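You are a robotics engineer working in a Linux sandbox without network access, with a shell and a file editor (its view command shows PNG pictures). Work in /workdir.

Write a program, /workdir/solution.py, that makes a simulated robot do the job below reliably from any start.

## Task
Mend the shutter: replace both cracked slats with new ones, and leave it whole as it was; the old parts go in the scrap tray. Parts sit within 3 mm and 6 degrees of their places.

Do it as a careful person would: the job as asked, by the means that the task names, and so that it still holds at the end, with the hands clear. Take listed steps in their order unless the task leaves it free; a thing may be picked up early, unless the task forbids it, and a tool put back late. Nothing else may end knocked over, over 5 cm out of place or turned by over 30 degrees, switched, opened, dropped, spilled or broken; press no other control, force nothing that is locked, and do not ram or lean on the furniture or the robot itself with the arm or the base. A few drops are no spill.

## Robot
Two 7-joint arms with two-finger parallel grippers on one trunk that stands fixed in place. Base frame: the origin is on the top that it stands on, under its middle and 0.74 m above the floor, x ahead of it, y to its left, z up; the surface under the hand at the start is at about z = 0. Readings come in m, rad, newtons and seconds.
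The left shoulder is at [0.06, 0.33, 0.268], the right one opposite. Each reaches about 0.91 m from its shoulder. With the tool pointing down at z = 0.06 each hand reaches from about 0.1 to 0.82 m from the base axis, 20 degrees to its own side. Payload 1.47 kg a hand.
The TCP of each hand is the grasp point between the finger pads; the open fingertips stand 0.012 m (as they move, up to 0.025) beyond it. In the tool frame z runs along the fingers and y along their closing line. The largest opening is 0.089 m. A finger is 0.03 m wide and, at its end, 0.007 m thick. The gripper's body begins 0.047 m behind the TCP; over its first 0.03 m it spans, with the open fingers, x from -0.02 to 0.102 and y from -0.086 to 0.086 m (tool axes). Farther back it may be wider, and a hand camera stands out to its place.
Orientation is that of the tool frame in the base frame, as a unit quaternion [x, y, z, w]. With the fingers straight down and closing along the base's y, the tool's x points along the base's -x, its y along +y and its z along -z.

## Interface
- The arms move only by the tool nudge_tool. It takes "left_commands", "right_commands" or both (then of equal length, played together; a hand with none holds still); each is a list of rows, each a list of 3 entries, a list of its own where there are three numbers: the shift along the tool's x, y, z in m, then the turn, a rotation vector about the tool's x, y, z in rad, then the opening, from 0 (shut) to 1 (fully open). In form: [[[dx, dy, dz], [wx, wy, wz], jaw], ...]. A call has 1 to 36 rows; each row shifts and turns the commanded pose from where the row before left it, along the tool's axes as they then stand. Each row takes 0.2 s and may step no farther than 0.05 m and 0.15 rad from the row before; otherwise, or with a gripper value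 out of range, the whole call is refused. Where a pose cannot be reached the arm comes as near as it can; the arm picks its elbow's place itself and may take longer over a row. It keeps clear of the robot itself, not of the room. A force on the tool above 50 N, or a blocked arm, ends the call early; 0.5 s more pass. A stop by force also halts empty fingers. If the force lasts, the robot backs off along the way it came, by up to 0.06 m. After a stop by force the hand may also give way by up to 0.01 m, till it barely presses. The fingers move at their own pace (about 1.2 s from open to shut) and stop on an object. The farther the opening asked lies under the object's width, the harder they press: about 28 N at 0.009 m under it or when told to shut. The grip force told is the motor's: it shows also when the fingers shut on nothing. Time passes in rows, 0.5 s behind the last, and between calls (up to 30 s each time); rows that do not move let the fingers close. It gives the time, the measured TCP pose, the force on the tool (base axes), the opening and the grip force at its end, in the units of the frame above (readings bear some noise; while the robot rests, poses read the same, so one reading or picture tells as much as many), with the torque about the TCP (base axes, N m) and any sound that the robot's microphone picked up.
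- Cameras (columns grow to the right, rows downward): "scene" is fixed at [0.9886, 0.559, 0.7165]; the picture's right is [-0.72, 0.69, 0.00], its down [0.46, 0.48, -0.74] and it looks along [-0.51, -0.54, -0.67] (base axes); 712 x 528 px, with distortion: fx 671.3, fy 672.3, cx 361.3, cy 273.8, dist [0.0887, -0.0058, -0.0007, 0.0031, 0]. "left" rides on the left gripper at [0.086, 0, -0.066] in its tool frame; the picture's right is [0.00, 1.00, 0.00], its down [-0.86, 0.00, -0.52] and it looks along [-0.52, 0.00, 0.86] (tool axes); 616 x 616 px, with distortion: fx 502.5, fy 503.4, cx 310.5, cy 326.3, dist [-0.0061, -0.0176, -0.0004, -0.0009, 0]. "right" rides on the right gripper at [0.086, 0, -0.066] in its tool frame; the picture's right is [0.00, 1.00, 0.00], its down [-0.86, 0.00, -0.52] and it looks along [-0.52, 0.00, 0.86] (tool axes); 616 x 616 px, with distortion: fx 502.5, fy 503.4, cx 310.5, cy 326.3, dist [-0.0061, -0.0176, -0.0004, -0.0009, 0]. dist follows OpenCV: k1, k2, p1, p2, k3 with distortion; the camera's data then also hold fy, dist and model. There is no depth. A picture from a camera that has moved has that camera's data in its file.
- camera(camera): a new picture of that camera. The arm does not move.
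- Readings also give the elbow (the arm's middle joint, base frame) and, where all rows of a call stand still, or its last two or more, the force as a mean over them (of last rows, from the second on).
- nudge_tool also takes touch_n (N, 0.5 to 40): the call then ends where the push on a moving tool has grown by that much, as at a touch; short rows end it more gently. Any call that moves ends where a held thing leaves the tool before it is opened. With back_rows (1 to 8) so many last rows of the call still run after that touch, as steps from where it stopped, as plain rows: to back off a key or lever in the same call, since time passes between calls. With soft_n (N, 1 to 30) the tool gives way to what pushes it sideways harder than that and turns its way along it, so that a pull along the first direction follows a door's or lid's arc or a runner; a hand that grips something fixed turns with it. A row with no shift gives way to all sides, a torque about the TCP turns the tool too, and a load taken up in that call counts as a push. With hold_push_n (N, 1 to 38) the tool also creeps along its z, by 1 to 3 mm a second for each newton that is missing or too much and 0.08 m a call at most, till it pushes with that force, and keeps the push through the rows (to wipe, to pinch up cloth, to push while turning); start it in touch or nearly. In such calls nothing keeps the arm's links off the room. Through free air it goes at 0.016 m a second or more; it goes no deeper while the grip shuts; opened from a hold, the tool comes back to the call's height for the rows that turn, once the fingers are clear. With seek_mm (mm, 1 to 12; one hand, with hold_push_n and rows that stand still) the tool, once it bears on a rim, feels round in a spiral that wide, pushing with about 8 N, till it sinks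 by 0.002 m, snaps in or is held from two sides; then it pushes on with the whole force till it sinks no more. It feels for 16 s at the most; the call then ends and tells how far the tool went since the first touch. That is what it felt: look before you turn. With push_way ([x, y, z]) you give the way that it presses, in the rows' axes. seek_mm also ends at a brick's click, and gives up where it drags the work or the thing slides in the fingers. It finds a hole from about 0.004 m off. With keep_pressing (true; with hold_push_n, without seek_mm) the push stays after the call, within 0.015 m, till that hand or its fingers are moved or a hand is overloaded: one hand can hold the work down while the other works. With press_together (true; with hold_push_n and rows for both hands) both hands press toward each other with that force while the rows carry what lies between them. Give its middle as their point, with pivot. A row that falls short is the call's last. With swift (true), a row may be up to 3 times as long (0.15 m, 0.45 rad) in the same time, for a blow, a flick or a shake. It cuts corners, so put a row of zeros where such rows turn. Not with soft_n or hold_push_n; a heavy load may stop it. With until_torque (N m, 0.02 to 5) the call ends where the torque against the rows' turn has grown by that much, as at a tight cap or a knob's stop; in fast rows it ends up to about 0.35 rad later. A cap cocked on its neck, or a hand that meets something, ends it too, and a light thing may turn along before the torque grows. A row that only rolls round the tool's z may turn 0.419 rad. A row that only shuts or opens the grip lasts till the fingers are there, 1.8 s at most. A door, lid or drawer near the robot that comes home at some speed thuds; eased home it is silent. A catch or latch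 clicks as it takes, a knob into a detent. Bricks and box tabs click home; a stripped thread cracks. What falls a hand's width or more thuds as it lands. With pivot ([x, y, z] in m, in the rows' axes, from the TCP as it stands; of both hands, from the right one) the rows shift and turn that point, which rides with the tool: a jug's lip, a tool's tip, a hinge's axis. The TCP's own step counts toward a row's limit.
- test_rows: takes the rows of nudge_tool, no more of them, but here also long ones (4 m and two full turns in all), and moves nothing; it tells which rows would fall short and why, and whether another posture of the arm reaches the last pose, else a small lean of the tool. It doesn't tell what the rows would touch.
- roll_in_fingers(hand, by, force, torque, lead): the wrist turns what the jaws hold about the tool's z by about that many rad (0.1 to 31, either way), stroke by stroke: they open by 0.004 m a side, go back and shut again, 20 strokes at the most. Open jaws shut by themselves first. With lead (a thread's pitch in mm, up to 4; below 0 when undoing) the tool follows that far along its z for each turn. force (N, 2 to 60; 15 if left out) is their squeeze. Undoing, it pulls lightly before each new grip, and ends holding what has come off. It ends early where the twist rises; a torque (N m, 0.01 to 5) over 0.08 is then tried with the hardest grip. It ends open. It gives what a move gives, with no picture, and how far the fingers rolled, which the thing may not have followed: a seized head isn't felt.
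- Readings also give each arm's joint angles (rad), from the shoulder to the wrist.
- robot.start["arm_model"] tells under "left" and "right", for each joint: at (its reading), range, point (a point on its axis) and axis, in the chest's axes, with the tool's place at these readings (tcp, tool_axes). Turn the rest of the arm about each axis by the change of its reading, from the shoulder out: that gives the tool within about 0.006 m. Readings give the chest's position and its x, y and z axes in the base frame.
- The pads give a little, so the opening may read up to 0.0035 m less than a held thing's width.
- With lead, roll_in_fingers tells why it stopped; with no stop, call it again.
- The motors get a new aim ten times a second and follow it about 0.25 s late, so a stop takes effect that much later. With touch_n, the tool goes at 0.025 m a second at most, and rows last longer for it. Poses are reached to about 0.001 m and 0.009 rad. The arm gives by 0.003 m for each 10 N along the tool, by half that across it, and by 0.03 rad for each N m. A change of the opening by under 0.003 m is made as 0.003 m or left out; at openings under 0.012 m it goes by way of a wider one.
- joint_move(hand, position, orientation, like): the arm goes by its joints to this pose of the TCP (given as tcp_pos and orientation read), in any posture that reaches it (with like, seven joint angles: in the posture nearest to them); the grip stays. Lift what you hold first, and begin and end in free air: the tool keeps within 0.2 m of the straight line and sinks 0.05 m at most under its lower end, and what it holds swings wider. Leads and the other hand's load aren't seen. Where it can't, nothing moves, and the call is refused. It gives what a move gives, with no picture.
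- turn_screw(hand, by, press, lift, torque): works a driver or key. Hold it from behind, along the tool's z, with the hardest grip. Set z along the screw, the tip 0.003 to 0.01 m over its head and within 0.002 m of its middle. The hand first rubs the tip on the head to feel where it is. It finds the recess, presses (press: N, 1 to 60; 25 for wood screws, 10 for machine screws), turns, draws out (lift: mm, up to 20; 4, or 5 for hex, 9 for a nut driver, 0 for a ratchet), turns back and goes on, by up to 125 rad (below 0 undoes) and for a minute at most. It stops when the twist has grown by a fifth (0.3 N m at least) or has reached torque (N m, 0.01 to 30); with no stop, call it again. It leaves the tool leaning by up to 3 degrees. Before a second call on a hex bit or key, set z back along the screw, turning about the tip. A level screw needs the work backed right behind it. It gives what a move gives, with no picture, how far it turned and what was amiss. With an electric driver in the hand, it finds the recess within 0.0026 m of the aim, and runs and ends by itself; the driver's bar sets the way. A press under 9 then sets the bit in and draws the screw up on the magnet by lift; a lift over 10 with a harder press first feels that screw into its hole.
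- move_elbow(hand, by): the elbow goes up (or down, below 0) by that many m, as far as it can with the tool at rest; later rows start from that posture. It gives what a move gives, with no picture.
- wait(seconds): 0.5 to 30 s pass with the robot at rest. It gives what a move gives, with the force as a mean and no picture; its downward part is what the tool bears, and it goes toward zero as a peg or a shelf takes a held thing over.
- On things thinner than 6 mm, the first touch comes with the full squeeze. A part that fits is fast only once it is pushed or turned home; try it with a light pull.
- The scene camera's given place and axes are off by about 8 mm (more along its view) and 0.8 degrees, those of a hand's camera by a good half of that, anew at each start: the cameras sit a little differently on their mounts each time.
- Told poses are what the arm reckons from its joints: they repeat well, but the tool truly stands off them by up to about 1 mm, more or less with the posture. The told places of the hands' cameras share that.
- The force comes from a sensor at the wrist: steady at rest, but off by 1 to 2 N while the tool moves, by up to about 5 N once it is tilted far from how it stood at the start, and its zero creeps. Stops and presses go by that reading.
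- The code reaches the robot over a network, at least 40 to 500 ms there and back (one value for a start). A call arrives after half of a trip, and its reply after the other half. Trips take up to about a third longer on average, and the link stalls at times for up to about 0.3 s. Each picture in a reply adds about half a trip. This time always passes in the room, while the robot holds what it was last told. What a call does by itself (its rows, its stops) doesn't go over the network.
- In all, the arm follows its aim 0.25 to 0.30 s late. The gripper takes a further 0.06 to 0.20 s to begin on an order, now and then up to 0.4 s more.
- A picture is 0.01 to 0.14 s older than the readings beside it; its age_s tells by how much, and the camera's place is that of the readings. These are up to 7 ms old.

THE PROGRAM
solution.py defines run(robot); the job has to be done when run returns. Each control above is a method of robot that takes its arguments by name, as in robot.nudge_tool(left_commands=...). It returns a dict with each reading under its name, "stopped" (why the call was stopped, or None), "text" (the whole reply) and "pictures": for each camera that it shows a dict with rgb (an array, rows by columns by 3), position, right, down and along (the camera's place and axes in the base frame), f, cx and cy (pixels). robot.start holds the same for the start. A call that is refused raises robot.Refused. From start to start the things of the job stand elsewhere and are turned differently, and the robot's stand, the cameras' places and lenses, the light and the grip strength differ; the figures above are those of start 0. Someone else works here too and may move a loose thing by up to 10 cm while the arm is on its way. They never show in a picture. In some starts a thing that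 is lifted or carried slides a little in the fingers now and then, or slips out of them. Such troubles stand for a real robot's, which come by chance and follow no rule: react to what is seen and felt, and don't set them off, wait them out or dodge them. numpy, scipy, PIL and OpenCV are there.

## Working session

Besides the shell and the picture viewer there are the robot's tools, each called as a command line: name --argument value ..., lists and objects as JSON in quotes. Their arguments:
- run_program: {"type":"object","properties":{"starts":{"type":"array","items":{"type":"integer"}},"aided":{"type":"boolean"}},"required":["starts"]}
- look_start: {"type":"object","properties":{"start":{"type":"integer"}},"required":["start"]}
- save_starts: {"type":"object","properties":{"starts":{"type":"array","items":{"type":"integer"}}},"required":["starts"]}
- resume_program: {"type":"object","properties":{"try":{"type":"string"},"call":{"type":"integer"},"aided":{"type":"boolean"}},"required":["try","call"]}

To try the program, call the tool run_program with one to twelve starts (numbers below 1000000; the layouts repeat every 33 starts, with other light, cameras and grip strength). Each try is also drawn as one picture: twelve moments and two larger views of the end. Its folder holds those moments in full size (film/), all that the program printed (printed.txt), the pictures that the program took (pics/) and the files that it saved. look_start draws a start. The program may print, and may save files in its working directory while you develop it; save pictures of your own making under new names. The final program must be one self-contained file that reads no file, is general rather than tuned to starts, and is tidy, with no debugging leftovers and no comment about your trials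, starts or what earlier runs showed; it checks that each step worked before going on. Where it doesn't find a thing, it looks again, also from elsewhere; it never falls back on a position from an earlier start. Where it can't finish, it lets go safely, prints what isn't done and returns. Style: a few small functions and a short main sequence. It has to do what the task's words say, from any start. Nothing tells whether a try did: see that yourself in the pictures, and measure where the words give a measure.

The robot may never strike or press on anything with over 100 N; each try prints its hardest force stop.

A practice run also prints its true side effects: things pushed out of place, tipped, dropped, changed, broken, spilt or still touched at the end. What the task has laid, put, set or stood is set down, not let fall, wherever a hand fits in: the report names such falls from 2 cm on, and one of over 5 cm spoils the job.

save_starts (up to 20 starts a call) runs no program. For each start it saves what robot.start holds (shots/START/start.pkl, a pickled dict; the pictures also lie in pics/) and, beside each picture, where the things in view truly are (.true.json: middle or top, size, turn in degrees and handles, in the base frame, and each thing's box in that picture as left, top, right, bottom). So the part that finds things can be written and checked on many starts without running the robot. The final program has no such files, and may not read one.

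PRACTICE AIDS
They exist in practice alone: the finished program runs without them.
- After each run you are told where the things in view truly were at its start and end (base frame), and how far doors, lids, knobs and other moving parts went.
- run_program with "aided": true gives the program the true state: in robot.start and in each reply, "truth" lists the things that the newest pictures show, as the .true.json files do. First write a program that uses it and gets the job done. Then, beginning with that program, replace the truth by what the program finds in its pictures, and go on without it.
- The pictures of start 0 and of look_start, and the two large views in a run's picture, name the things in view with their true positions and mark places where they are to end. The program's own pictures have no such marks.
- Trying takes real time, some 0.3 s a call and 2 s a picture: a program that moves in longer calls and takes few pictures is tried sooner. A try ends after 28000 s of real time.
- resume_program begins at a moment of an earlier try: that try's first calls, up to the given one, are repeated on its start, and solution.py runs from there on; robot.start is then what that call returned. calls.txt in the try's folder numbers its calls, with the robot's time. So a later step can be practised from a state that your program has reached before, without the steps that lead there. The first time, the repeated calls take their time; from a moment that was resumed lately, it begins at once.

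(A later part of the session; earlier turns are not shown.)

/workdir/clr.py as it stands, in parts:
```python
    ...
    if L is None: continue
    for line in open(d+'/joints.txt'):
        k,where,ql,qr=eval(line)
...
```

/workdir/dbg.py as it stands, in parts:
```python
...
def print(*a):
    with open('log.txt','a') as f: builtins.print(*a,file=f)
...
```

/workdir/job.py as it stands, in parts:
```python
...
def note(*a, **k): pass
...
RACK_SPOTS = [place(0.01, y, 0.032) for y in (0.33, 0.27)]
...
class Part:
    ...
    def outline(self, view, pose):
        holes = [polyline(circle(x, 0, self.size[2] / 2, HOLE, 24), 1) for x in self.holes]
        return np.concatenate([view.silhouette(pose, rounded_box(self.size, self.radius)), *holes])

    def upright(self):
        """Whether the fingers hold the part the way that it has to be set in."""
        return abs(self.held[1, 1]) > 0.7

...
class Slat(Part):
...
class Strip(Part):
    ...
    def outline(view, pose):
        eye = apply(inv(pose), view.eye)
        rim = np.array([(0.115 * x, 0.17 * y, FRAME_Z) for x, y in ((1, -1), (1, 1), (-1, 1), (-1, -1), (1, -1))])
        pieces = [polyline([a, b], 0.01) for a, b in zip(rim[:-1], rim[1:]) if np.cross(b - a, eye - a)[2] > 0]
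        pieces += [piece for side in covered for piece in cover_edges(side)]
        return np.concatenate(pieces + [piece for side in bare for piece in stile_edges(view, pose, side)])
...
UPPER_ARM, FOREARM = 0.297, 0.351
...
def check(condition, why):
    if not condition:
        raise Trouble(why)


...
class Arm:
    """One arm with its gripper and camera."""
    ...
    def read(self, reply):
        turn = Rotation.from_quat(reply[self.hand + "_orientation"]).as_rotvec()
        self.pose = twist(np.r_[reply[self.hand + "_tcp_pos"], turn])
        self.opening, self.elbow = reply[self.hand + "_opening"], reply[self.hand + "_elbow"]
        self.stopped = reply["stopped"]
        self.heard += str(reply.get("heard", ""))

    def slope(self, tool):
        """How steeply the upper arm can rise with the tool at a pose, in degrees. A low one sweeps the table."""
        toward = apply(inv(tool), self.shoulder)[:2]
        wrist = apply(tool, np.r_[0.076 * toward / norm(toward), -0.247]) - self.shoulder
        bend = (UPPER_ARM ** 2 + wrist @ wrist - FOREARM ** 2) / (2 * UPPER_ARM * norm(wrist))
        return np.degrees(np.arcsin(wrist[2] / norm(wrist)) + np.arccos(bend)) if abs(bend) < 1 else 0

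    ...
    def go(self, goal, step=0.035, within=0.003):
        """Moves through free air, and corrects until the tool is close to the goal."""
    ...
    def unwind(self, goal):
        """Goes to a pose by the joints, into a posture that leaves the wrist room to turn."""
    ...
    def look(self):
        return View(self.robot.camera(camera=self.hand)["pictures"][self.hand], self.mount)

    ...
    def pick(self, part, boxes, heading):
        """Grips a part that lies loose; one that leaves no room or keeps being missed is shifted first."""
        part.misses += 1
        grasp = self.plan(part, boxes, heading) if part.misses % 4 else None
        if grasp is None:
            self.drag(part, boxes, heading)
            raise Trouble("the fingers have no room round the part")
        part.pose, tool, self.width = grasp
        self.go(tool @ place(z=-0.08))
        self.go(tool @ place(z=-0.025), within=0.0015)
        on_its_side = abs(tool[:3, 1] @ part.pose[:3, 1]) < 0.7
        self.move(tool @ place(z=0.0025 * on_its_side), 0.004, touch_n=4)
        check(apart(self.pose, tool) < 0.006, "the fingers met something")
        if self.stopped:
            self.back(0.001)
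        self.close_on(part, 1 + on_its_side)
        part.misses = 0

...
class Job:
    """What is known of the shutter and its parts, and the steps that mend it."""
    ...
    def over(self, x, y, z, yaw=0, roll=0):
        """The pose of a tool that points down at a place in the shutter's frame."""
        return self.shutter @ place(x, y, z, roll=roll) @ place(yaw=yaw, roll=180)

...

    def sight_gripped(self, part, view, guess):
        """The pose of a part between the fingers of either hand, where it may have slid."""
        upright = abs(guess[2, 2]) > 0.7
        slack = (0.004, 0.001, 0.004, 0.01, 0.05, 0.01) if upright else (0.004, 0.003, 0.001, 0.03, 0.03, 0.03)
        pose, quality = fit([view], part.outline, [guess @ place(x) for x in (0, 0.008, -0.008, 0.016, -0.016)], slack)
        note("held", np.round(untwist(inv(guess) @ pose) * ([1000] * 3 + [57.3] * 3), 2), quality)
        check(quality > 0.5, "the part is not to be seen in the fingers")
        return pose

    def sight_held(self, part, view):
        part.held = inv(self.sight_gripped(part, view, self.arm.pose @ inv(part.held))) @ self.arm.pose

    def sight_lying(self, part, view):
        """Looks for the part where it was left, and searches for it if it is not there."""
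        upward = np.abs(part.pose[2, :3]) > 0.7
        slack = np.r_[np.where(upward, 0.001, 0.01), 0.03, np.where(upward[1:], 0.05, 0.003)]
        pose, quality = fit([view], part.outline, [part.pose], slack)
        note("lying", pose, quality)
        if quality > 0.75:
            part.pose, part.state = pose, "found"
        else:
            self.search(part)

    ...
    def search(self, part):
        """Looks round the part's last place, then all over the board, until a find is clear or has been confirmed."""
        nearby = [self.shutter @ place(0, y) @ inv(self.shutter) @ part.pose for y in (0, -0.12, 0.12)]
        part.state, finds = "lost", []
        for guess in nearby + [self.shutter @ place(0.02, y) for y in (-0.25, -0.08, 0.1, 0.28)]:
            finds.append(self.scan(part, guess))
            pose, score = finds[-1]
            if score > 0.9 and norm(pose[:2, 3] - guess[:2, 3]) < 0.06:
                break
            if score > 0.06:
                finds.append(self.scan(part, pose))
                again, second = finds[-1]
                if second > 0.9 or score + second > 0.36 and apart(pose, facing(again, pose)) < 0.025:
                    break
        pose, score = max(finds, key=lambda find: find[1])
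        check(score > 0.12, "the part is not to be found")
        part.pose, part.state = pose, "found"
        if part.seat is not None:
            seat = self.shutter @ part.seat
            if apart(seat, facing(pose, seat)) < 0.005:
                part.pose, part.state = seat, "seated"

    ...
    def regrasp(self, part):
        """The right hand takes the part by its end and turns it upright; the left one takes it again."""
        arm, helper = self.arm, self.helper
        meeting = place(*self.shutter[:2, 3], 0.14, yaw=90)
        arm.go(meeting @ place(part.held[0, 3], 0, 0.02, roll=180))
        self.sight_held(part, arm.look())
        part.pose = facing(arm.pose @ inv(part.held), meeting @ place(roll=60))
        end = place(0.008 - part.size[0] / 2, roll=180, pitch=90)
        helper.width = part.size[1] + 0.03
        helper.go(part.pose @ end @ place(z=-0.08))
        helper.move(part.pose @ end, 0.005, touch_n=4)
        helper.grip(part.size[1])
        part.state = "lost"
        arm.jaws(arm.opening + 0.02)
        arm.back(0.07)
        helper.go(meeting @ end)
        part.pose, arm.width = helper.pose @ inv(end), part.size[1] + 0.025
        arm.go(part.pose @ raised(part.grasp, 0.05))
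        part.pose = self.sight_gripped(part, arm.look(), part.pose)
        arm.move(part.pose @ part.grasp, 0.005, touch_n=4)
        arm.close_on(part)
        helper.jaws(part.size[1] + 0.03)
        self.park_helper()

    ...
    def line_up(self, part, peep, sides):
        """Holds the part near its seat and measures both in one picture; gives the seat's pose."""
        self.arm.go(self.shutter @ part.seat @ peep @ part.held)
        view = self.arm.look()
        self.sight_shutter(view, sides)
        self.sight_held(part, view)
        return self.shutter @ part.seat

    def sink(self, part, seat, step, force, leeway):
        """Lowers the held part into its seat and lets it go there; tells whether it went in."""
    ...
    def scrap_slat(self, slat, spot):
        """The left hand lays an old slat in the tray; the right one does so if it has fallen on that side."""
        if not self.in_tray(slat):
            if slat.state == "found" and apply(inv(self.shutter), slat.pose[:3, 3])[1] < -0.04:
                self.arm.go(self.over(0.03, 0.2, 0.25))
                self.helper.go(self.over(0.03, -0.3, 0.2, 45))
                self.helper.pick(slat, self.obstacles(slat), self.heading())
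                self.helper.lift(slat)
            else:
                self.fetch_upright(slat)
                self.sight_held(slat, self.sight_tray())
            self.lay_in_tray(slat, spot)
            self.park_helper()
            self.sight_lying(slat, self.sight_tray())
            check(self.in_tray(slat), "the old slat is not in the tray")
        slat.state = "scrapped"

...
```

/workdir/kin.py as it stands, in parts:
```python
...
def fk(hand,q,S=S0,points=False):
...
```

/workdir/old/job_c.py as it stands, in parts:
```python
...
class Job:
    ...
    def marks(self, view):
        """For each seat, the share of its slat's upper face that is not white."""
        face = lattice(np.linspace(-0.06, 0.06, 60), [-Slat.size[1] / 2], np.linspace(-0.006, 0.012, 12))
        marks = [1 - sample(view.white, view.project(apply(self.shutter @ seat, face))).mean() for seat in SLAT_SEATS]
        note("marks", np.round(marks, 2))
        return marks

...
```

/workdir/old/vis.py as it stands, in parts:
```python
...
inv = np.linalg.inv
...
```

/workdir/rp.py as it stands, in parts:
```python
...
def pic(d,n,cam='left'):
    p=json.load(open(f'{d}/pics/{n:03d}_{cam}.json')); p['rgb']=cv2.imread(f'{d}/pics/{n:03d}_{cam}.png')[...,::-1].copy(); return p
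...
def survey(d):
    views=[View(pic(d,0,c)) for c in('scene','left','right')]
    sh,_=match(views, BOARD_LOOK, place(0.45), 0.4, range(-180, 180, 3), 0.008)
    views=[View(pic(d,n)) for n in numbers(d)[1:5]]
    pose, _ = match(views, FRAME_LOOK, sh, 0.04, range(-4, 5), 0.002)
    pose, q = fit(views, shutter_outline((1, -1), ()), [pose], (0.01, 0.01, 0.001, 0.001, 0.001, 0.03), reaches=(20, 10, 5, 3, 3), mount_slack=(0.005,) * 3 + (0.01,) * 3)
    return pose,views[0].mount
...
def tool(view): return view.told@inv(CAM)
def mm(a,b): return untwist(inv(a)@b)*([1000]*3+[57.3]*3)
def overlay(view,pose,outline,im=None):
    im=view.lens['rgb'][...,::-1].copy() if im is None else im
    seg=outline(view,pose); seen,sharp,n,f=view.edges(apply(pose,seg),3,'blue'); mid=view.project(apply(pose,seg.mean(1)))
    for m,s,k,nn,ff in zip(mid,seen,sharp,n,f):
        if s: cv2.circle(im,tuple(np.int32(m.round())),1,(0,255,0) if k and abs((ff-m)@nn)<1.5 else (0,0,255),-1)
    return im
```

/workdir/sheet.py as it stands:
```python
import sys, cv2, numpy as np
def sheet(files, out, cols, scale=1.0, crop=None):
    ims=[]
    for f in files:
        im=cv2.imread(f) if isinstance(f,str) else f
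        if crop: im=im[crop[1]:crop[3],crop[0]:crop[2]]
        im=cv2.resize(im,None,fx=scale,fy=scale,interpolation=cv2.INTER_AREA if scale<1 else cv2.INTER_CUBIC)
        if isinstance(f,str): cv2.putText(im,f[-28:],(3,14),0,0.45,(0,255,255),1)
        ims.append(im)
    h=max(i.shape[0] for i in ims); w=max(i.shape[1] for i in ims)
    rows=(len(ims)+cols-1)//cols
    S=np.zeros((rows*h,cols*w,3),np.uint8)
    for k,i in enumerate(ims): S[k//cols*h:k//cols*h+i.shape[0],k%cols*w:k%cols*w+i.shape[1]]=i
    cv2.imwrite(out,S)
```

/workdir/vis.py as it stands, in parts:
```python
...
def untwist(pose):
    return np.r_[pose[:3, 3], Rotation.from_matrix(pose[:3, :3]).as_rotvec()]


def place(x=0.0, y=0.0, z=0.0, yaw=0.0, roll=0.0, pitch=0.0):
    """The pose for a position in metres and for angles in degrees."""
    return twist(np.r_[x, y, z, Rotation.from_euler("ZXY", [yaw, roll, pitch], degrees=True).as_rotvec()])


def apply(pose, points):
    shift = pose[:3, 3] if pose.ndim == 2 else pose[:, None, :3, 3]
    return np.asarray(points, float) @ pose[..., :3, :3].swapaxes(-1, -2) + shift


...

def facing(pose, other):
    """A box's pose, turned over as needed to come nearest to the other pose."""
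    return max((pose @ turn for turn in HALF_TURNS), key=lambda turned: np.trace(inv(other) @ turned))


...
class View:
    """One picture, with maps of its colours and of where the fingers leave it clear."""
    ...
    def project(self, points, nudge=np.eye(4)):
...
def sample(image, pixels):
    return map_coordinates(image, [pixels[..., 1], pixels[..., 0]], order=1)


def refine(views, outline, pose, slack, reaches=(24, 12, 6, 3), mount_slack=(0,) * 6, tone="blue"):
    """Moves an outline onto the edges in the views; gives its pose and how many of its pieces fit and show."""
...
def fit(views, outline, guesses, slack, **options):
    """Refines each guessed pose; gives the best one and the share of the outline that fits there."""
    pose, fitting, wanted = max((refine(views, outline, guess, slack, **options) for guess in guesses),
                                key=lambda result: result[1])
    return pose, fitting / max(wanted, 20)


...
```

```bash
cd /workdir && cat > t14.py <<'E'
from rp import *
import kin, clr
np.set_printoptions(precision=2,suppress=True,linewidth=200)
class R: start=kin.S0|{'stopped':None}
arm=Arm(R,'left')
for d in sorted(glob.glob('runs/02[125]*')):
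    rows=[eval(l) for l in open(d+'/joints.txt')]
    for i,(k,w,ql,qr) in enumerate(rows[1:],1):
        T=kin.fk('left',ql); p=kin.fk('left',ql,points=True)
        droop=0.268+UPPER_ARM*np.sin(np.radians(arm.slope(T)))-p[3][2]
        prev=rows[i-1]
        if (droop>0.03 or 'look_at' in prev[1] and 'look_at' not in w) and np.abs(np.subtract(ql,prev[2])).max()>0.05:
            print(d[5:],k,w[-38:],'droop %.3f slope %.0f'%(droop,arm.slope(T)),np.array(prev[2]),np.array(ql))
E
python t14.py | cut -c1-200 | head -90
```

```text
021_start10 93 recover>search>scan>look_at>go droop 0.034 slope 74 [-0.61 -0.52  0.57  2.69  0.66  0.47 -0.56] [-1.47 -0.52  1.66  2.14  0.02  0.91  0.16]
021_start10 95 fit_slat>fetch_upright>fetch>pick>go droop 0.019 slope 60 [-1.47 -0.52  1.66  2.14  0.02  0.91  0.16] [-2.76 -0.52  2.19  1.97  0.95  1.45 -1.02]
021_start10 107 recover>search>scan>look_at>go droop 0.099 slope 109 [-1.65  0.2   1.35  2.18  0.39  0.96 -0.5 ] [-1.02 -1.    1.03  2.67  1.2   0.9  -0.77]
021_start10 109 recover>search>scan>look_at>go droop 0.163 slope 72 [-1.02 -1.    1.03  2.67  1.2   0.9  -0.77] [-1.4  -1.17  1.47  2.06  0.72  1.21 -0.25]
021_start10 111 recover>search>scan>look_at>go droop 0.033 slope 81 [-1.4  -1.17  1.47  2.06  0.72  1.21 -0.25] [-1.67 -0.5   1.44  2.23  1.1   1.25 -0.73]
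021_start10 113 recover>search>scan>look_at>go droop 0.159 slope 102 [-1.67 -0.5   1.44  2.23  1.1   1.25 -0.73] [-0.9  -1.18  1.18  2.57  1.24  0.98 -0.43]
021_start10 115 recover>search>scan>look_at>go droop 0.145 slope 61 [-0.9  -1.18  1.18  2.57  1.24  0.98 -0.43] [-1.4  -1.17  1.55  1.78  0.68  1.37  0.  ]
021_start10 119 recover>search>scan>look_at>go droop 0.112 slope 111 [-2.15 -0.37  1.67  2.12  0.91  1.29 -0.88] [-1.06 -1.06  1.03  2.68  1.23  0.96 -0.79]
021_start10 121 recover>search>scan>look_at>go droop 0.181 slope 74 [-1.06 -1.06  1.03  2.68  1.23  0.96 -0.79] [-1.4  -1.23  1.44  2.08  0.78  1.23 -0.3 ]
021_start10 123 recover>search>scan>look_at>go droop 0.033 slope 66 [-1.4  -1.23  1.44  2.08  0.78  1.23 -0.3 ] [-2.69 -0.57  1.88  1.86  0.96  1.53 -1.07]
021_start10 125 recover>search>scan>look_at>go droop 0.081 slope 106 [-2.69 -0.57  1.88  1.86  0.96  1.53 -1.07] [-1.41 -0.89  1.01  2.61  1.24  0.97 -1.14]
021_start10 127 recover>search>scan>look_at>go droop 0.186 slope 80 [-1.41 -0.89  1.01  2.61  1.24  0.97 -1.14] [-1.53 -1.23  1.41  2.22  0.87  1.1  -0.57]
021_start10 129 recover>search>scan>look_at>go droop 0.037 slope 77 [-1.53 -1.23  1.41  2.22  0.87  1.1  -0.57] [-2.12 -0.53  1.56  2.12  1.03  1.42 -0.96]
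021_start10 131 recover>search>scan>look_at>go droop 0.145 slope 111 [-2.12 -0.53  1.56  2.12  1.03  1.42 -0.96] [-1.13 -1.19  1.06  2.68  1.31  1.09 -0.83]
021_start10 133 recover>search>scan>look_at>go droop 0.210 slope 75 [-1.13 -1.19  1.06  2.68  1.31  1.09 -0.83] [-1.4  -1.34  1.39  2.08  0.87  1.31 -0.36]
021_start10 135 recover>search>scan>look_at>go droop 0.106 slope 67 [-1.4  -1.34  1.39  2.08  0.87  1.31 -0.36] [-1.45 -0.96  1.58  1.94  1.51  1.33 -0.27]
021_start10 137 recover>search>scan>look_at>go droop 0.127 slope 66 [-1.45 -0.96  1.58  1.94  1.51  1.33 -0.27] [-1.06 -1.05  1.59  1.89  0.94  0.93  0.3 ]
021_start10 139 recover>search>scan>look_at>go droop 0.099 slope 76 [-1.06 -1.05  1.59  1.89  0.94  0.93  0.3 ] [-0.95 -0.87  1.57  2.15  1.18  0.71  0.08]
021_start10 143 recover>search>scan>look_at>go droop 0.118 slope 88 [-1.56 -0.41  1.63  2.16  1.07  1.04 -0.47] [-0.88 -0.95  1.36  2.34  1.02  0.8  -0.08]
021_start10 148 recover>search>scan>look_at>go droop 0.081 slope 75 [ 0.25  0.79  0.86  1.28 -0.93  1.71  1.08] [-1.62  0.79  1.58  2.17 -0.38  0.89  0.17]
021_start10 156 recover>search>scan>look_at>go droop 0.042 slope 101 [-2.89 -0.5   2.12  1.78  0.88  1.45 -1.  ] [-1.33 -0.65  0.98  2.56  1.1   0.78 -1.08]
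021_start10 158 recover>search>scan>look_at>go droop 0.130 slope 77 [-1.33 -0.65  0.98  2.56  1.1   0.78 -1.08] [-1.59 -1.01  1.49  2.18  0.66  0.95 -0.45]
021_start10 162 recover>search>scan>look_at>go droop 0.109 slope 111 [-2.14 -0.31  1.67  2.13  0.86  1.25 -0.85] [-1.05 -1.06  1.02  2.69  1.23  0.96 -0.81]
021_start10 164 recover>search>scan>look_at>go droop 0.177 slope 74 [-1.05 -1.06  1.02  2.69  1.23  0.96 -0.81] [-1.39 -1.22  1.44  2.09  0.76  1.23 -0.29]
021_start10 166 fit_slat>fetch_upright>fetch>pick>go droop 0.116 slope 79 [-1.39 -1.22  1.44  2.09  0.76  1.23 -0.29] [-1.59 -0.95  1.47  2.19  0.89  1.23 -0.55]
021_start10 167 fit_slat>fetch_upright>fetch>pick>go droop 0.125 slope 73 [-1.59 -0.95  1.47  2.19  0.89  1.23 -0.55] [-1.66 -0.99  1.61  2.23  0.99  1.13 -0.59]
021_start10 168 fit_slat>fetch_upright>fetch>pick droop 0.124 slope 70 [-1.66 -0.99  1.61  2.23  0.99  1.13 -0.59] [-1.69 -1.    1.67  2.25  1.05  1.08 -0.62]
021_start10 171 recover>free_hands>let_go>back droop 0.119 slope 74 [-1.69 -0.99  1.66  2.24  1.03  1.09 -0.61] [-1.65 -0.96  1.58  2.22  0.97  1.14 -0.58]
021_start10 172 recover>free_hands>let_go>rise droop 0.116 slope 78 [-1.65 -0.96  1.58  2.22  0.97  1.14 -0.58] [-1.61 -0.95  1.48  2.19  0.9   1.23 -0.56]
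021_start10 173 recover>search>scan>look_at>go droop 0.031 slope 76 [-1.61 -0.95  1.48  2.19  0.9   1.23 -0.56] [-2.15 -0.49  1.61  2.1   1.    1.39 -0.93]
021_start10 175 recover>search>scan>look_at>go droop 0.134 slope 110 [-2.15 -0.49  1.61  2.1   1.    1.39 -0.93] [-1.12 -1.15  1.06  2.67  1.29  1.04 -0.83]
021_start10 177 recover>search>scan>look_at>go droop 0.199 slope 74 [-1.12 -1.15  1.06  2.67  1.29  1.04 -0.83] [-1.42 -1.3   1.41  2.07  0.84  1.28 -0.34]
021_start10 179 fit_slat>fetch_upright>fetch>pick>go droop 0.097 slope 78 [-1.42 -1.3   1.41  2.07  0.84  1.28 -0.34] [-1.82 -0.87  1.49  2.15  1.    1.37 -0.75]
021_start10 180 fit_slat>fetch_upright>fetch>pick>go droop 0.105 slope 72 [-1.82 -0.87  1.49  2.15  1.    1.37 -0.75] [-1.86 -0.91  1.61  2.2   1.1   1.27 -0.79]
021_start10 182 fit_slat>fetch_upright>fetch>pick droop 0.107 slope 69 [-1.85 -0.91  1.61  2.21  1.11  1.27 -0.79] [-1.88 -0.93  1.68  2.22  1.15  1.22 -0.81]
021_start10 184 fit_slat>fetch_upright>fetch>lift>back droop 0.104 slope 72 [-1.88 -0.93  1.68  2.23  1.15  1.22 -0.81] [-1.86 -0.9   1.63  2.21  1.1   1.25 -0.79]
021_start10 185 fit_slat>fetch_upright>regrasp>go droop 0.177 slope 79 [-1.86 -0.9   1.63  2.21  1.1   1.25 -0.79] [-1.45 -1.21  1.36  2.12  1.15  1.55  1.11]
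021_start10 192 fit_slat>fetch_upright>regrasp>back droop 0.156 slope 84 [-1.45 -1.2   1.36  2.12  1.15  1.55  1.11] [-1.46 -1.14  1.23  2.02  1.03  1.66  1.14]
021_start10 196 fit_slat>fetch_upright>regrasp droop 0.173 slope 80 [-1.44 -1.15  1.26  2.06  1.06  1.62  1.13] [-1.44 -1.19  1.35  2.14  1.15  1.54  1.09]
021_start10 202 fit_slat>square_up>go droop 0.107 slope 76 [-1.44 -1.19  1.35  2.14  1.15  1.54  1.09] [-1.69 -0.91  1.54  2.2   0.99  1.23 -0.66]
021_start10 203 fit_slat>square_up droop 0.113 slope 72 [-1.69 -0.91  1.54  2.2   0.99  1.23 -0.66] [-1.73 -0.94  1.64  2.22  1.07  1.17 -0.68]
021_start10 204 fit_slat>square_up>back droop 0.109 slope 76 [-1.73 -0.94  1.64  2.22  1.07  1.17 -0.68] [-1.69 -0.92  1.55  2.21  1.01  1.21 -0.65]
021_start10 205 fit_slat>slot_in>line_up>go droop 0.049 slope 68 [-1.69 -0.92  1.55  2.21  1.01  1.21 -0.65] [-1.83 -0.65  1.77  2.25  1.34  1.33 -0.81]
021_start10 207 fit_slat>slot_in>go droop 0.053 slope 63 [-1.83 -0.65  1.77  2.25  1.34  1.33 -0.81] [-1.97 -0.71  1.89  2.13  1.31  1.42 -0.78]
021_start10 211 fit_slat>slot_in droop 0.053 slope 62 [-1.98 -0.74  1.92  2.12  1.35  1.4  -0.78] [-1.91 -0.72  1.9   2.2   1.43  1.31 -0.82]
021_start10 212 fit_slat>slot_in>sink droop 0.055 slope 59 [-1.91 -0.72  1.9   2.2   1.43  1.31 -0.82] [-1.92 -0.76  1.96  2.19  1.49  1.29 -0.83]
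021_start10 214 fit_slat>press>back droop 0.053 slope 63 [-1.92 -0.76  1.96  2.19  1.49  1.29 -0.83] [-1.9  -0.71  1.88  2.2   1.4   1.33 -0.81]
021_start10 216 fit_slat>press>go droop 0.049 slope 67 [-1.9  -0.71  1.88  2.2   1.4   1.33 -0.81] [-1.81 -0.66  1.83  2.29  1.41  1.29 -0.84]
021_start10 218 fit_slat>press>back droop 0.046 slope 70 [-1.81 -0.68  1.86  2.3   1.45  1.26 -0.84] [-1.77 -0.62  1.74  2.31  1.34  1.3  -0.81]
021_start10 219 scrap_slat>fetch_upright>fetch>pull>go droop 0.048 slope 68 [-1.77 -0.62  1.74  2.31  1.34  1.3  -0.81] [-1.96 -0.65  1.79  2.22  1.29  1.38 -0.87]
021_start10 221 scrap_slat>fetch_upright>fetch>pull>go droop 0.044 slope 71 [-1.96 -0.65  1.79  2.22  1.29  1.38 -0.87] [-1.76 -0.6   1.73  2.42  1.35  1.27 -0.92]
021_start10 222 scrap_slat>fetch_upright>fetch>pull droop 0.047 slope 67 [-1.76 -0.6   1.73  2.42  1.35  1.27 -0.92] [-1.79 -0.64  1.83  2.42  1.44  1.24 -0.95]
021_start10 225 rap_slat>fetch_upright>fetch>lift>back droop 0.042 slope 76 [-1.78 -0.62  1.79  2.42  1.41  1.25 -0.94] [-1.71 -0.57  1.6   2.42  1.27  1.31 -0.9 ]
021_start10 226 scrap_slat>sight_tray>go droop 0.050 slope 66 [-1.71 -0.57  1.6   2.42  1.27  1.31 -0.9 ] [-1.47 -0.68  1.81  2.14  1.48  1.16 -0.44]
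021_start10 228 recover>free_hands>let_go>back droop 0.046 slope 70 [-1.47 -0.68  1.81  2.14  1.48  1.16 -0.44] [-1.42 -0.62  1.72  2.16  1.41  1.18 -0.42]
021_start10 230 recover>search>scan>look_at>go droop 0.056 slope 70 [-1.42 -0.62  1.72  2.16  1.4   1.18 -0.42] [-1.54 -0.68  1.68  2.03  1.31  1.17 -0.39]
021_start10 232 recover>search>scan>look_at>go droop 0.129 slope 75 [-1.54 -0.68  1.68  2.03  1.31  1.17 -0.39] [-1.   -1.01  1.5   2.09  0.99  0.87  0.13]
021_start10 294 recover>search>scan>look_at>go droop 0.046 slope 101 [-2.89 -0.49  2.13  1.78  0.87  1.45 -1.  ] [-1.36 -0.68  1.    2.56  1.12  0.8  -1.1 ]
021_start10 296 recover>search>scan>look_at>go droop 0.136 slope 77 [-1.36 -0.68  1.    2.56  1.12  0.8  -1.1 ] [-1.59 -1.03  1.49  2.19  0.7   0.96 -0.47]
021_start10 298 scrap_slat>go droop 0.056 slope 83 [-1.59 -1.03  1.49  2.19  0.7   0.96 -0.47] [-1.71 -0.66  1.34  2.    0.65  1.37 -0.58]
021_start10 306 recover>free_hands>let_go>back droop 0.053 slope 84 [-1.71 -0.66  1.35  2.    0.65  1.37 -0.58] [-1.71 -0.65  1.3   1.93  0.62  1.44 -0.57]
021_start10 311 recover>search>scan>look_at>go droop 0.051 slope 74 [-1.71 -0.65  1.3   1.93  0.62  1.44 -0.56] [-1.5  -0.64  1.62  2.1   1.27  1.15 -0.42]
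021_start10 313 recover>search>scan>look_at>go droop 0.149 slope 79 [-1.5  -0.64  1.62  2.1   1.27  1.15 -0.42] [-0.94 -1.09  1.43  2.17  1.08  0.92  0.04]
021_start10 318 scrap_slat>go droop 0.011 slope 84 [-1.77 -0.7   2.24  1.41  0.26  1.28  0.5 ] [-1.8   0.3   1.85  2.05 -0.31  1.19  0.17]
021_start10 333 scrap_slat>sight_tray>go droop 0.035 slope 58 [-1.8   0.3   1.85  2.05 -0.31  1.19  0.18] [-0.36  0.65  1.02  2.16 -0.03  0.3   0.5 ]
021_start10 342 fit_slat>slot_in>line_up>go droop 0.050 slope 69 [-1.26  0.3   1.06  2.23 -0.38  0.8   0.05] [-1.31  0.64  1.33  2.36 -0.02  0.62 -0.01]
021_start10 344 fit_slat>slot_in>go droop 0.051 slope 64 [-1.31  0.64  1.33  2.36 -0.02  0.62 -0.01] [-1.2   0.68  1.24  2.28 -0.04  0.7  -0.01]
021_start10 348 fit_slat>slot_in droop 0.052 slope 64 [-1.14  0.7   1.19  2.28 -0.05  0.66  0.01] [-1.16  0.69  1.21  2.36 -0.05  0.53  0.  ]
021_start10 349 fit_slat>slot_in>sink droop 0.053 slope 61 [-1.16  0.69  1.21  2.36 -0.05  0.53  0.  ] [-1.07  0.72  1.13  2.37 -0.07  0.46  0.01]
021_start10 351 fit_slat>press>back droop 0.051 slope 65 [-1.07  0.72  1.13  2.37 -0.07  0.46  0.01] [-1.2   0.67  1.24  2.37 -0.03  0.55 -0.01]
021_start10 353 fit_slat>press>go droop 0.050 slope 67 [-1.2   0.68  1.24  2.36 -0.03  0.56 -0.01] [-1.25  0.65  1.28  2.41 -0.02  0.54 -0.02]
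021_start10 354 fit_slat>press droop 0.051 slope 65 [-1.25  0.65  1.28  2.41 -0.02  0.54 -0.02] [-1.19  0.67  1.23  2.42 -0.03  0.49 -0.01]
021_start10 355 fit_slat>press>back droop 0.048 slope 70 [-1.19  0.67  1.23  2.42 -0.03  0.49 -0.01] [-1.36  0.62  1.36  2.41  0.    0.6  -0.03]
021_start11 88 fit_slat>fetch_upright>fetch>pick>go droop 0.014 slope 58 [ 0.34  0.39  0.75  1.83 -0.85  1.17  0.64] [-0.09  0.51  0.8   1.76 -0.38  1.06  0.04]
021_start11 148 scrap_slat>go droop 0.001 slope 54 [ 0.92  0.61  0.44  1.35 -0.55  1.27  0.66] [ 0.16  0.47  0.3   1.37 -0.14  1.32 -0.32]
021_start11 167 scrap_slat>go droop 0.002 slope 54 [ 1.16  0.81  0.46  1.08 -0.77  1.57  0.81] [ 0.12  0.47  0.37  1.37 -0.17  1.32 -0.3 ]
021_start11 187 scrap_slat>go droop 0.004 slope 53 [ 1.08  0.78  0.53  1.16 -0.81  1.55  0.82] [ 0.02  0.51  0.51  1.35 -0.25  1.35 -0.26]
021_start11 206 scrap_slat>go droop 0.006 slope 54 [ 1.09  0.82  0.57  1.1  -0.85  1.59  0.83] [-0.03  0.52  0.57  1.36 -0.28  1.35 -0.23]
021_start11 225 scrap_slat>go droop 0.025 slope 54 [ 0.87  0.78  0.86  1.31 -0.98  1.62  0.95] [-0.28  0.66  0.99  1.35 -0.54  1.42 -0.09]
021_start11 241 scrap_slat>sight_tray>go droop 0.064 slope 55 [-0.28  0.65  0.98  1.35 -0.54  1.42 -0.09] [-0.09  0.85  1.14  2.   -0.23  0.67  0.25]
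021_start11 311 fit_strip>fetch_upright>fetch>pick>go droop -0.000 slope 39 [ 0.67  0.62  0.29  1.33 -0.47  1.14  0.29] [ 0.59  0.71  0.1   1.39 -0.05  0.92  1.47]
021_start11 324 fit_strip>fetch_upright>fetch>pick>go droop -0.000 slope 40 [ 0.66  0.62  0.3   1.33 -0.47  1.14  0.29] [ 0.59  0.69  0.1   1.42 -0.06  0.88  1.49]
021_start17 89 recover>search>scan>look_at>go droop 0.038 slope 97 [-0.54  0.48  0.99  1.85  0.13  1.06 -0.42] [-0.46 -0.59  1.06  2.52  1.04  0.68 -0.9 ]
021_start17 91 recover>search>scan>look_at>go droop 0.115 slope 70 [-0.46 -0.59  1.06  2.52  1.04  0.68 -0.9 ] [-0.84 -0.97  1.58  2.04  0.59  0.99 -0.3 ]
021_start17 100 _slat>fetch_upright>fetch>pick>drag>go droop 0.002 slope 64 [-1.89 -0.16  2.55  2.1  -0.55  0.78  0.23] [-2.31 -0.31  2.62  1.92  0.18  0.97 -0.58]
021_start17 168 _slat>fetch_upright>fetch>pick>drag>go droop 0.002 slope 64 [-1.98 -0.14  2.65  2.11 -0.58  0.79  0.26] [-2.3  -0.31  2.63  1.93  0.18  0.95 -0.58]
021_start17 236 _slat>fetch_upright>fetch>pick>drag>go droop 0.002 slope 65 [-1.94 -0.2   2.61  2.06 -0.53  0.79  0.22] [-2.28 -0.3   2.61  1.95  0.19  0.94 -0.56]
021_start17 251 _slat>fetch_upright>fetch>pick>drag>go droop 0.002 slope 66 [-1.99 -0.15  2.66  2.1  -0.57  0.79  0.24] [-2.29 -0.27  2.63  1.95  0.17  0.95 -0.54]
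021_start17 265 fit_slat>fetch_upright>fetch>pick>go droop 0.003 slope 61 [-2.02 -0.15  2.71  2.1  -0.58  0.79  0.26] [-2.29 -0.37  2.63  1.84  0.25  1.   -0.57]
021_start17 351 recover>search>scan>look_at>go droop 0.042 slope 52 [-2.65 -0.57  2.46  1.57  0.91  0.96 -1.34] [-2.03 -0.76  2.1   1.67  0.44  0.68 -0.77]
```

```bash
cd /workdir && python - <<'E'
s=open('job.py').read()
def rep(a,b):
    global s
    assert s.count(a)==1,(a,s.count(a)); s=s.replace(a,b)
rep('''    def upright(self):
''','''    def marks(self, view, pose):
        """The pieces of the outline that tell where the part lies along its length: its far end and hole."""
        pieces = self.outline(view, pose)
        run = pieces[:, 1] - pieces[:, 0]
        return pieces[(pieces[:, 0, 0] > 0) & (np.abs(run[:, 0]) < 0.8 * norm(run, axis=1))]

    def is_at(self, view, pose):
        """Whether those of its marks that should be in view are there."""
        _, found, due = refine([view], self.marks, pose, (0.004, 0.002, 0, 0, 0, 0))
        note("marks", found, due)
        return found >= due / 2

    def upright(self):
''')
rep('''        pose, quality = fit([view], part.outline, [guess @ place(x) for x in (0, 0.008, -0.008, 0.016, -0.016)], slack)
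''','''        marked = sample(view.clear, view.project(apply(guess, part.marks(view, guess)[:, 0]))).any()
        shifts = (0, 0.008, -0.008, 0.016, -0.016) if marked else (0,)
        pose, quality = fit([view], part.outline, [guess @ place(x) for x in shifts], slack)
''')
rep('''        on_its_side = abs(tool[:3, 1] @ part.pose[:3, 1]) < 0.7
''','''        check(part.misses > 1 or part.is_at(self.look(), part.pose), "the part is not where it was seen")
        on_its_side = abs(tool[:3, 1] @ part.pose[:3, 1]) < 0.7
''')
rep('''        self.sight_held(part, view)
        return self.shutter @ part.seat
''','''        self.sight_held(part, view)
        check(not part.holes or part.is_at(view, self.arm.pose @ inv(part.held)), "the hole is not to be seen")
        return self.shutter @ part.seat
''')
rep('''        pose, score = max(finds, key=lambda find: find[1])
''','''        self.arm.unwind(self.over(0.03, 0.2, 0.25))
        pose, score = max(finds, key=lambda find: find[1])
''')
rep('''                self.arm.go(self.over(0.03, 0.2, 0.25))
''','')
open('job.py','w').write(s)
E
cat > t15.py <<'E'
from rp import *
import job
job.note=lambda *a:print('     ',*a,end=' ')
class J: sight_gripped=Job.sight_gripped
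def held(d,n,part,mount,grasp=None):
    v=View(pic(d,n),mount); g=tool(v)@inv(part.grasp if grasp is None else grasp)
    try: p=J().sight_gripped(part,v,g)
    except Trouble as e: print(d[5:],n,e); return
    print(d[5:],n,mm(g,p),end=' '); print(part.is_at(v,p))
job.note=lambda *a:a[0]=='marks' and print(*a,end=' ')
old=Slat(); old.grasp=place(-0.055)@Slat.grasp
for d,ns in (('runs/023_start110',dict(strip=(192,199,258),old=(79,124),new=(99,142))),('runs/024_start111',dict(strip=(165,174,195,218,245),old=(79,123),new=(98,142))),('runs/024_start101',dict(old=(78,166),new=(141,183),strip=(213,238))),('runs/024_start103',dict(strip=(172,229,239),old=(79,128),new=(99,148)))):
    sh,mount=survey(d)
    for k,part in (('strip',Strip()),('old',old),('new',Slat())):
        for n in ns[k]: print(k,end=' '); held(d,n,part,mount)
E
python t15.py
```

```text
strip 023_start110 192 [ 8.02 -0.29 -2.46  0.01 -0.41  0.08] marks 0 16 False
strip 023_start110 199 [-3.42 -0.05 -4.02 -0.   -3.02  0.07] marks 0 16 False
strip 023_start110 258 [ 1.8  -0.23 -2.16  0.36 -0.23  0.01] marks 16 16 True
old 023_start110 79 [ 0.    0.19  1.06 -0.02  0.17  0.05] marks 0 0 True
old 023_start110 124 [-0.    0.15  0.08 -0.01  0.75  0.04] marks 0 0 True
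new 023_start110 99 [15.85  0.15  3.41  0.03  0.5   0.05] marks 8 8 True
new 023_start110 142 [ 5.41  0.14  3.92  0.04 -0.09  0.06] marks 12 12 True
strip 024_start111 165 [ 8.01  0.1   0.21 -0.   -0.56 -0.39] marks 0 16 False
strip 024_start111 174 [ 8.01  0.08  0.17  0.   -0.73 -0.39] marks 0 16 False
strip 024_start111 195 the part is not to be seen in the fingers
strip 024_start111 218 [ 0.93  0.11  0.41  0.15  0.14 -0.34] marks 14 16 True
strip 024_start111 245 [-0.05  0.08 -0.11  0.09 -0.55 -0.27] marks 12 16 True
old 024_start111 79 [-0.04 -0.48  0.76 -0.12  0.84 -0.34] marks 0 0 True
old 024_start111 123 [-0.04 -0.47  0.95 -0.13  0.58 -0.36] marks 0 0 True
new 024_start111 98 [ 0.69 -0.19  1.07  0.03 -0.1  -0.34] marks 15 15 True
new 024_start111 142 [ 2.98 -0.23  3.52 -0.    0.07 -0.31] marks 17 17 True
strip 024_start101 213 [-0.76  0.77 -0.8   0.04  0.28  0.26] marks 26 33 True
strip 024_start101 238 [ 0.23  0.51 -0.38  0.13  0.78  0.58] marks 31 31 True
old 024_start101 78 [-0.08  1.2   0.    0.15 -0.86  0.23] marks 0 0 True
old 024_start101 166 [-0.06  1.22 -0.24  0.17 -1.34  0.19] marks 0 0 True
new 024_start101 141 [1.41 0.63 2.11 0.01 0.25 0.35] marks 9 9 True
new 024_start101 183 [ 1.76  0.65  1.6  -0.2  -0.    0.38] marks 9 9 True
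strip 024_start103 172 [-0.75  0.25  1.11  0.09  0.21 -0.31] marks 11 16 True
strip 024_start103 229 [ 0.71  0.13 -1.22  0.19 -0.16 -0.19] marks 13 16 True
strip 024_start103 239 [ 0.82  0.12 -1.27  0.2  -0.27 -0.17] marks 13 16 True
old 024_start103 79 [-0.01 -0.13  0.54  0.01  0.18 -0.22] marks 0 0 True
old 024_start103 128 [-0.01 -0.13 -0.5   0.01  0.45 -0.22] marks 0 0 True
new 024_start103 99 [ 4.51  0.08  3.09  0.07  0.24 -0.23] marks 13 13 True
new 024_start103 148 [ 3.41  0.13  2.92  0.03  0.59 -0.25] marks 13 13 True
```

```bash
cd /workdir && cat > t16.py <<'E'
from rp import *
from sheet import sheet
ims=[]
for d,ns in (('runs/023_start110',(90,134)),('runs/024_start103',(91,139)),('runs/024_start107',(89,133))):
    sh,mount=survey(d)
    for n,spot in zip(ns,RACK_SPOTS):
        v=View(pic(d,n),mount); part=Slat(); g=sh@spot
        upward = np.abs(g[2, :3]) > 0.7
        slack = np.r_[np.where(upward, 0.001, 0.01), 0.03, np.where(upward[1:], 0.05, 0.003)]
        p,q=fit([v],part.outline,[g],slack); print(d,n,mm(g,p),q, [ (mm(g,r[0])[0].round(1),r[1:]) for r in [refine([v],part.outline,g,slack,reaches=k) for k in ((12,6,3),(6,3))]])
        ims.append(cv2.resize(overlay(v,p,part.outline)[40:540,220:400],None,fx=1.6,fy=1.6))
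sheet(ims,'v/a.png',6,1.0)
E
python t16.py
```

```text
runs/023_start110 90 [-6.13  0.61 -1.4  -0.06 -0.06 -0.04] 0.9 [(np.float64(-1.1), (np.int64(74), np.int64(74))), (np.float64(-1.1), (np.int64(72), np.int64(72)))]
runs/023_start110 134 [-5.2   0.55 -1.36  0.   -0.06 -0.03] 0.9305555555555556 [(np.float64(-0.8), (np.int64(74), np.int64(74))), (np.float64(-0.8), (np.int64(74), np.int64(74)))]
runs/024_start103 91 [-6.19  0.14 -1.27  0.16 -0.06 -0.  ] 0.918918918918919 [(np.float64(-1.4), (np.int64(76), np.int64(76))), (np.float64(-1.4), (np.int64(76), np.int64(76)))]
runs/024_start103 139 [-5.34  0.05 -1.51 -0.16 -0.07 -0.  ] 0.9473684210526315 [(np.float64(-1.0), (np.int64(78), np.int64(78))), (np.float64(-1.0), (np.int64(78), np.int64(78)))]
runs/024_start107 89 [-4.17  0.01 -0.99 -0.06 -0.05  0.02] 0.9324324324324325 [(np.float64(-1.4), (np.int64(76), np.int64(76))), (np.float64(-1.4), (np.int64(76), np.int64(76)))]
runs/024_start107 133 [-6.06 -0.06 -0.71 -0.08 -0.04  0.02] 0.9054054054054054 [(np.float64(-0.9), (np.int64(76), np.int64(76))), (np.float64(-0.9), (np.int64(76), np.int64(76)))]
```

View /workdir/v/a.png

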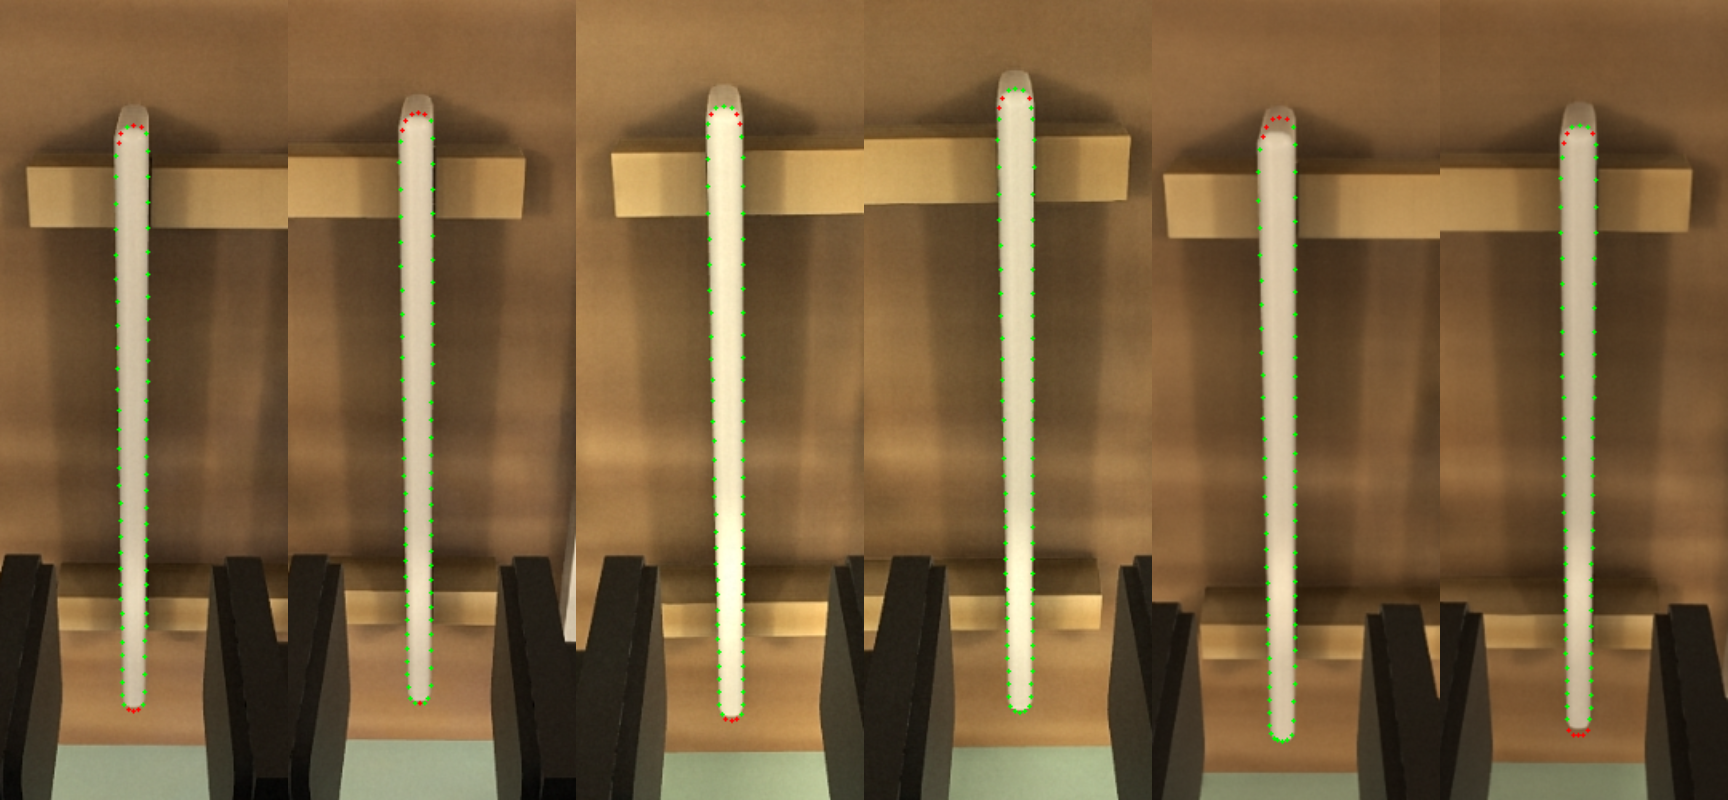

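```bash
cd /workdir && grep -n "sight_gripped\|sight_held" job.py && python - <<'E'
s=open('job.py').read()
def rep(a,b):
    global s
    assert s.count(a)==1,(a,s.count(a)); s=s.replace(a,b)
i=s.index('    def sight_gripped'); j=s.index('    def sight_lying')
print(s[i:j])
s=s[:i]+'''    def sight_held(self, part, view):
        """Measures how the part sits in the left hand, where it may have slid; tells whether it shows there."""
        pose, seen = part.measure(view, self.arm.pose @ inv(part.held))
        part.held = inv(pose) @ self.arm.pose
        return seen

'''+s[j:]
rep('''    def is_at(self, view, pose):
''','''    def measure(self, view, guess):
        """The pose of the part near the fingers, or the guess if it does not show there, and whether it does."""
        upright = abs(guess[2, 2]) > 0.7
        slack = (0.004, 0.001, 0.004, 0.01, 0.05, 0.01) if upright else (0.004, 0.003, 0.001, 0.03, 0.03, 0.03)
        marked = sample(view.clear, view.project(apply(guess, self.marks(view, guess)[:, 0]))).any()
        pose, quality = fit([view], self.outline, lengthwise(guess, 3 * marked), slack)
        note("held", np.round(untwist(inv(guess) @ pose) * ([1000] * 3 + [57.3] * 3), 2), quality)
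        return (pose, True) if quality > 0.5 else (guess, False)

    def is_at(self, view, pose):
''')
rep('''fit([view], part.outline, [part.pose], slack)''','''fit([view], part.outline, lengthwise(part.pose, 1), slack)''')
rep('''        part.pose = self.sight_gripped(part, arm.look(), part.pose)
''','''        part.pose, _ = part.measure(arm.look(), part.pose)
''')
rep('''        self.sight_held(part, view)
        check(not part.holes''','''        check(self.sight_held(part, view), "the part is not to be seen in the fingers")
        check(not part.holes''')
open('job.py','w').write(s)
s=open('vis.py').read()
rep('''def facing(pose, other):''','''def lengthwise(pose, count):
    """The pose, and so many more to either side along its x."""
    return [pose @ place(0.008 * step) for step in sorted(range(-count, count + 1), key=abs)]


def facing(pose, other):''')
rep('''                                key=lambda result: result[1])
    return pose, fitting''','''                                key=lambda result: 3 * result[1] - result[2])
    return pose, fitting''')
open('vis.py','w').write(s)
E
sed -i 's/p,q=fit(\[v\],part.outline,\[g\],slack); print(d,n,mm(g,p),q, .*/p,q=fit([v],part.outline,lengthwise(g,1),slack); print(d,n,mm(g,p),q)/' t16.py && python t16.py
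sed -i 's/^class J.*//; s/    try: p=J().sight_gripped(part,v,g)/    p,ok=part.measure(v,g)/; s/    except Trouble as e.*//; s/print(d\[5:\],n,mm(g,p),end=/print(d[5:],n,mm(g,p),ok,end=/' t15.py && python t15.py
```

```text
481:    def sight_gripped(self, part, view, guess):
492:    def sight_held(self, part, view):
493:        part.held = inv(self.sight_gripped(part, view, self.arm.pose @ inv(part.held))) @ self.arm.pose
590:        self.sight_held(part, arm.look())
603:        part.pose = self.sight_gripped(part, arm.look(), part.pose)
622:        self.sight_held(part, view)
686:        self.sight_held(strip, self.arm.look())
708:                self.sight_held(slat, self.sight_tray())
    def sight_gripped(self, part, view, guess):
        """The pose of a part between the fingers of either hand, where it may have slid."""
        upright = abs(guess[2, 2]) > 0.7
        slack = (0.004, 0.001, 0.004, 0.01, 0.05, 0.01) if upright else (0.004, 0.003, 0.001, 0.03, 0.03, 0.03)
        marked = sample(view.clear, view.project(apply(guess, part.marks(view, guess)[:, 0]))).any()
        shifts = (0, 0.008, -0.008, 0.016, -0.016) if marked else (0,)
        pose, quality = fit([view], part.outline, [guess @ place(x) for x in shifts], slack)
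        note("held", np.round(untwist(inv(guess) @ pose) * ([1000] * 3 + [57.3] * 3), 2), quality)
        check(quality > 0.5, "the part is not to be seen in the fingers")
        return pose

    def sight_held(self, part, view):
        part.held = inv(self.sight_gripped(part, view, self.arm.pose @ inv(part.held))) @ self.arm.pose


runs/023_start110 90 [-1.11  0.57  1.34  0.04  0.05 -0.04] 1.0
runs/023_start110 134 [-0.78  0.53  1.34  0.15  0.05 -0.03] 1.0
runs/024_start103 91 [-1.4   0.1   1.13 -0.01  0.05 -0.  ] 1.0
runs/024_start103 139 [-1.03  0.11  1.24  0.06  0.05 -0.01] 1.0
runs/024_start107 89 [-1.35 -0.04  0.99  0.06  0.03  0.01] 1.0
runs/024_start107 133 [-0.89 -0.03  0.97  0.13  0.03  0.03] 1.0
strip 023_start110 192 [24.02 -0.27 -2.33  0.01 -0.4   0.08] True marks 0 2 False
strip 023_start110 199 [24.14 -0.01 -2.61 -0.   -3.09  0.07] True marks 0 4 False
strip 023_start110 258 [ 1.8  -0.23 -2.16  0.36 -0.23  0.01] True marks 16 16 True
old 023_start110 79 [ 0.    0.19  1.06 -0.02  0.17  0.05] True marks 0 0 True
old 023_start110 124 [-0.    0.15  0.08 -0.01  0.75  0.04] True marks 0 0 True
new 023_start110 99 [15.85  0.15  3.41  0.03  0.5   0.05] True marks 8 8 True
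new 023_start110 142 [ 5.41  0.14  3.92  0.04 -0.09  0.06] True marks 12 12 True
strip 024_start111 165 [23.99 -0.02  0.27  0.   -0.62 -0.38] True marks 0 0 True
strip 024_start111 174 [23.99 -0.07  0.55  0.   -0.61 -0.37] True marks 0 0 True
strip 024_start111 195 [23.98 -0.08  1.04  0.   -0.39 -0.37] True marks 0 0 True
strip 024_start111 218 [ 0.93  0.11  0.41  0.15  0.14 -0.34] True marks 14 16 True
strip 024_start111 245 [-0.05  0.08 -0.11  0.09 -0.55 -0.27] True marks 12 16 True
old 024_start111 79 [-0.04 -0.48  0.76 -0.12  0.84 -0.34] True marks 0 0 True
old 024_start111 123 [-0.04 -0.47  0.95 -0.13  0.58 -0.36] True marks 0 0 True
new 024_start111 98 [ 0.69 -0.19  1.07  0.03 -0.1  -0.34] True marks 15 15 True
new 024_start111 142 [ 2.98 -0.23  3.52 -0.    0.07 -0.31] True marks 17 17 True
strip 024_start101 213 [-0.76  0.77 -0.8   0.04  0.28  0.26] True marks 26 33 True
strip 024_start101 238 [ 0.23  0.51 -0.38  0.13  0.78  0.58] True marks 31 31 True
old 024_start101 78 [-0.08  1.2   0.    0.15 -0.86  0.23] True marks 0 0 True
old 024_start101 166 [-0.06  1.22 -0.24  0.17 -1.34  0.19] True marks 0 0 True
new 024_start101 141 [1.41 0.63 2.11 0.01 0.25 0.35] True marks 9 9 True
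new 024_start101 183 [ 1.76  0.65  1.6  -0.2  -0.    0.38] True marks 9 9 True
strip 024_start103 172 [-0.75  0.25  1.11  0.09  0.21 -0.31] True marks 11 16 True
strip 024_start103 229 [ 0.71  0.13 -1.22  0.19 -0.16 -0.19] True marks 13 16 True
strip 024_start103 239 [ 0.82  0.12 -1.27  0.2  -0.27 -0.17] True marks 13 16 True
old 024_start103 79 [-0.01 -0.13  0.54  0.01  0.18 -0.22] True marks 0 0 True
old 024_start103 128 [-0.01 -0.13 -0.5   0.01  0.45 -0.22] True marks 0 0 True
new 024_start103 99 [ 4.51  0.08  3.09  0.07  0.24 -0.23] True marks 13 13 True
new 024_start103 148 [ 3.41  0.13  2.92  0.03  0.59 -0.25] True marks 13 13 True
```

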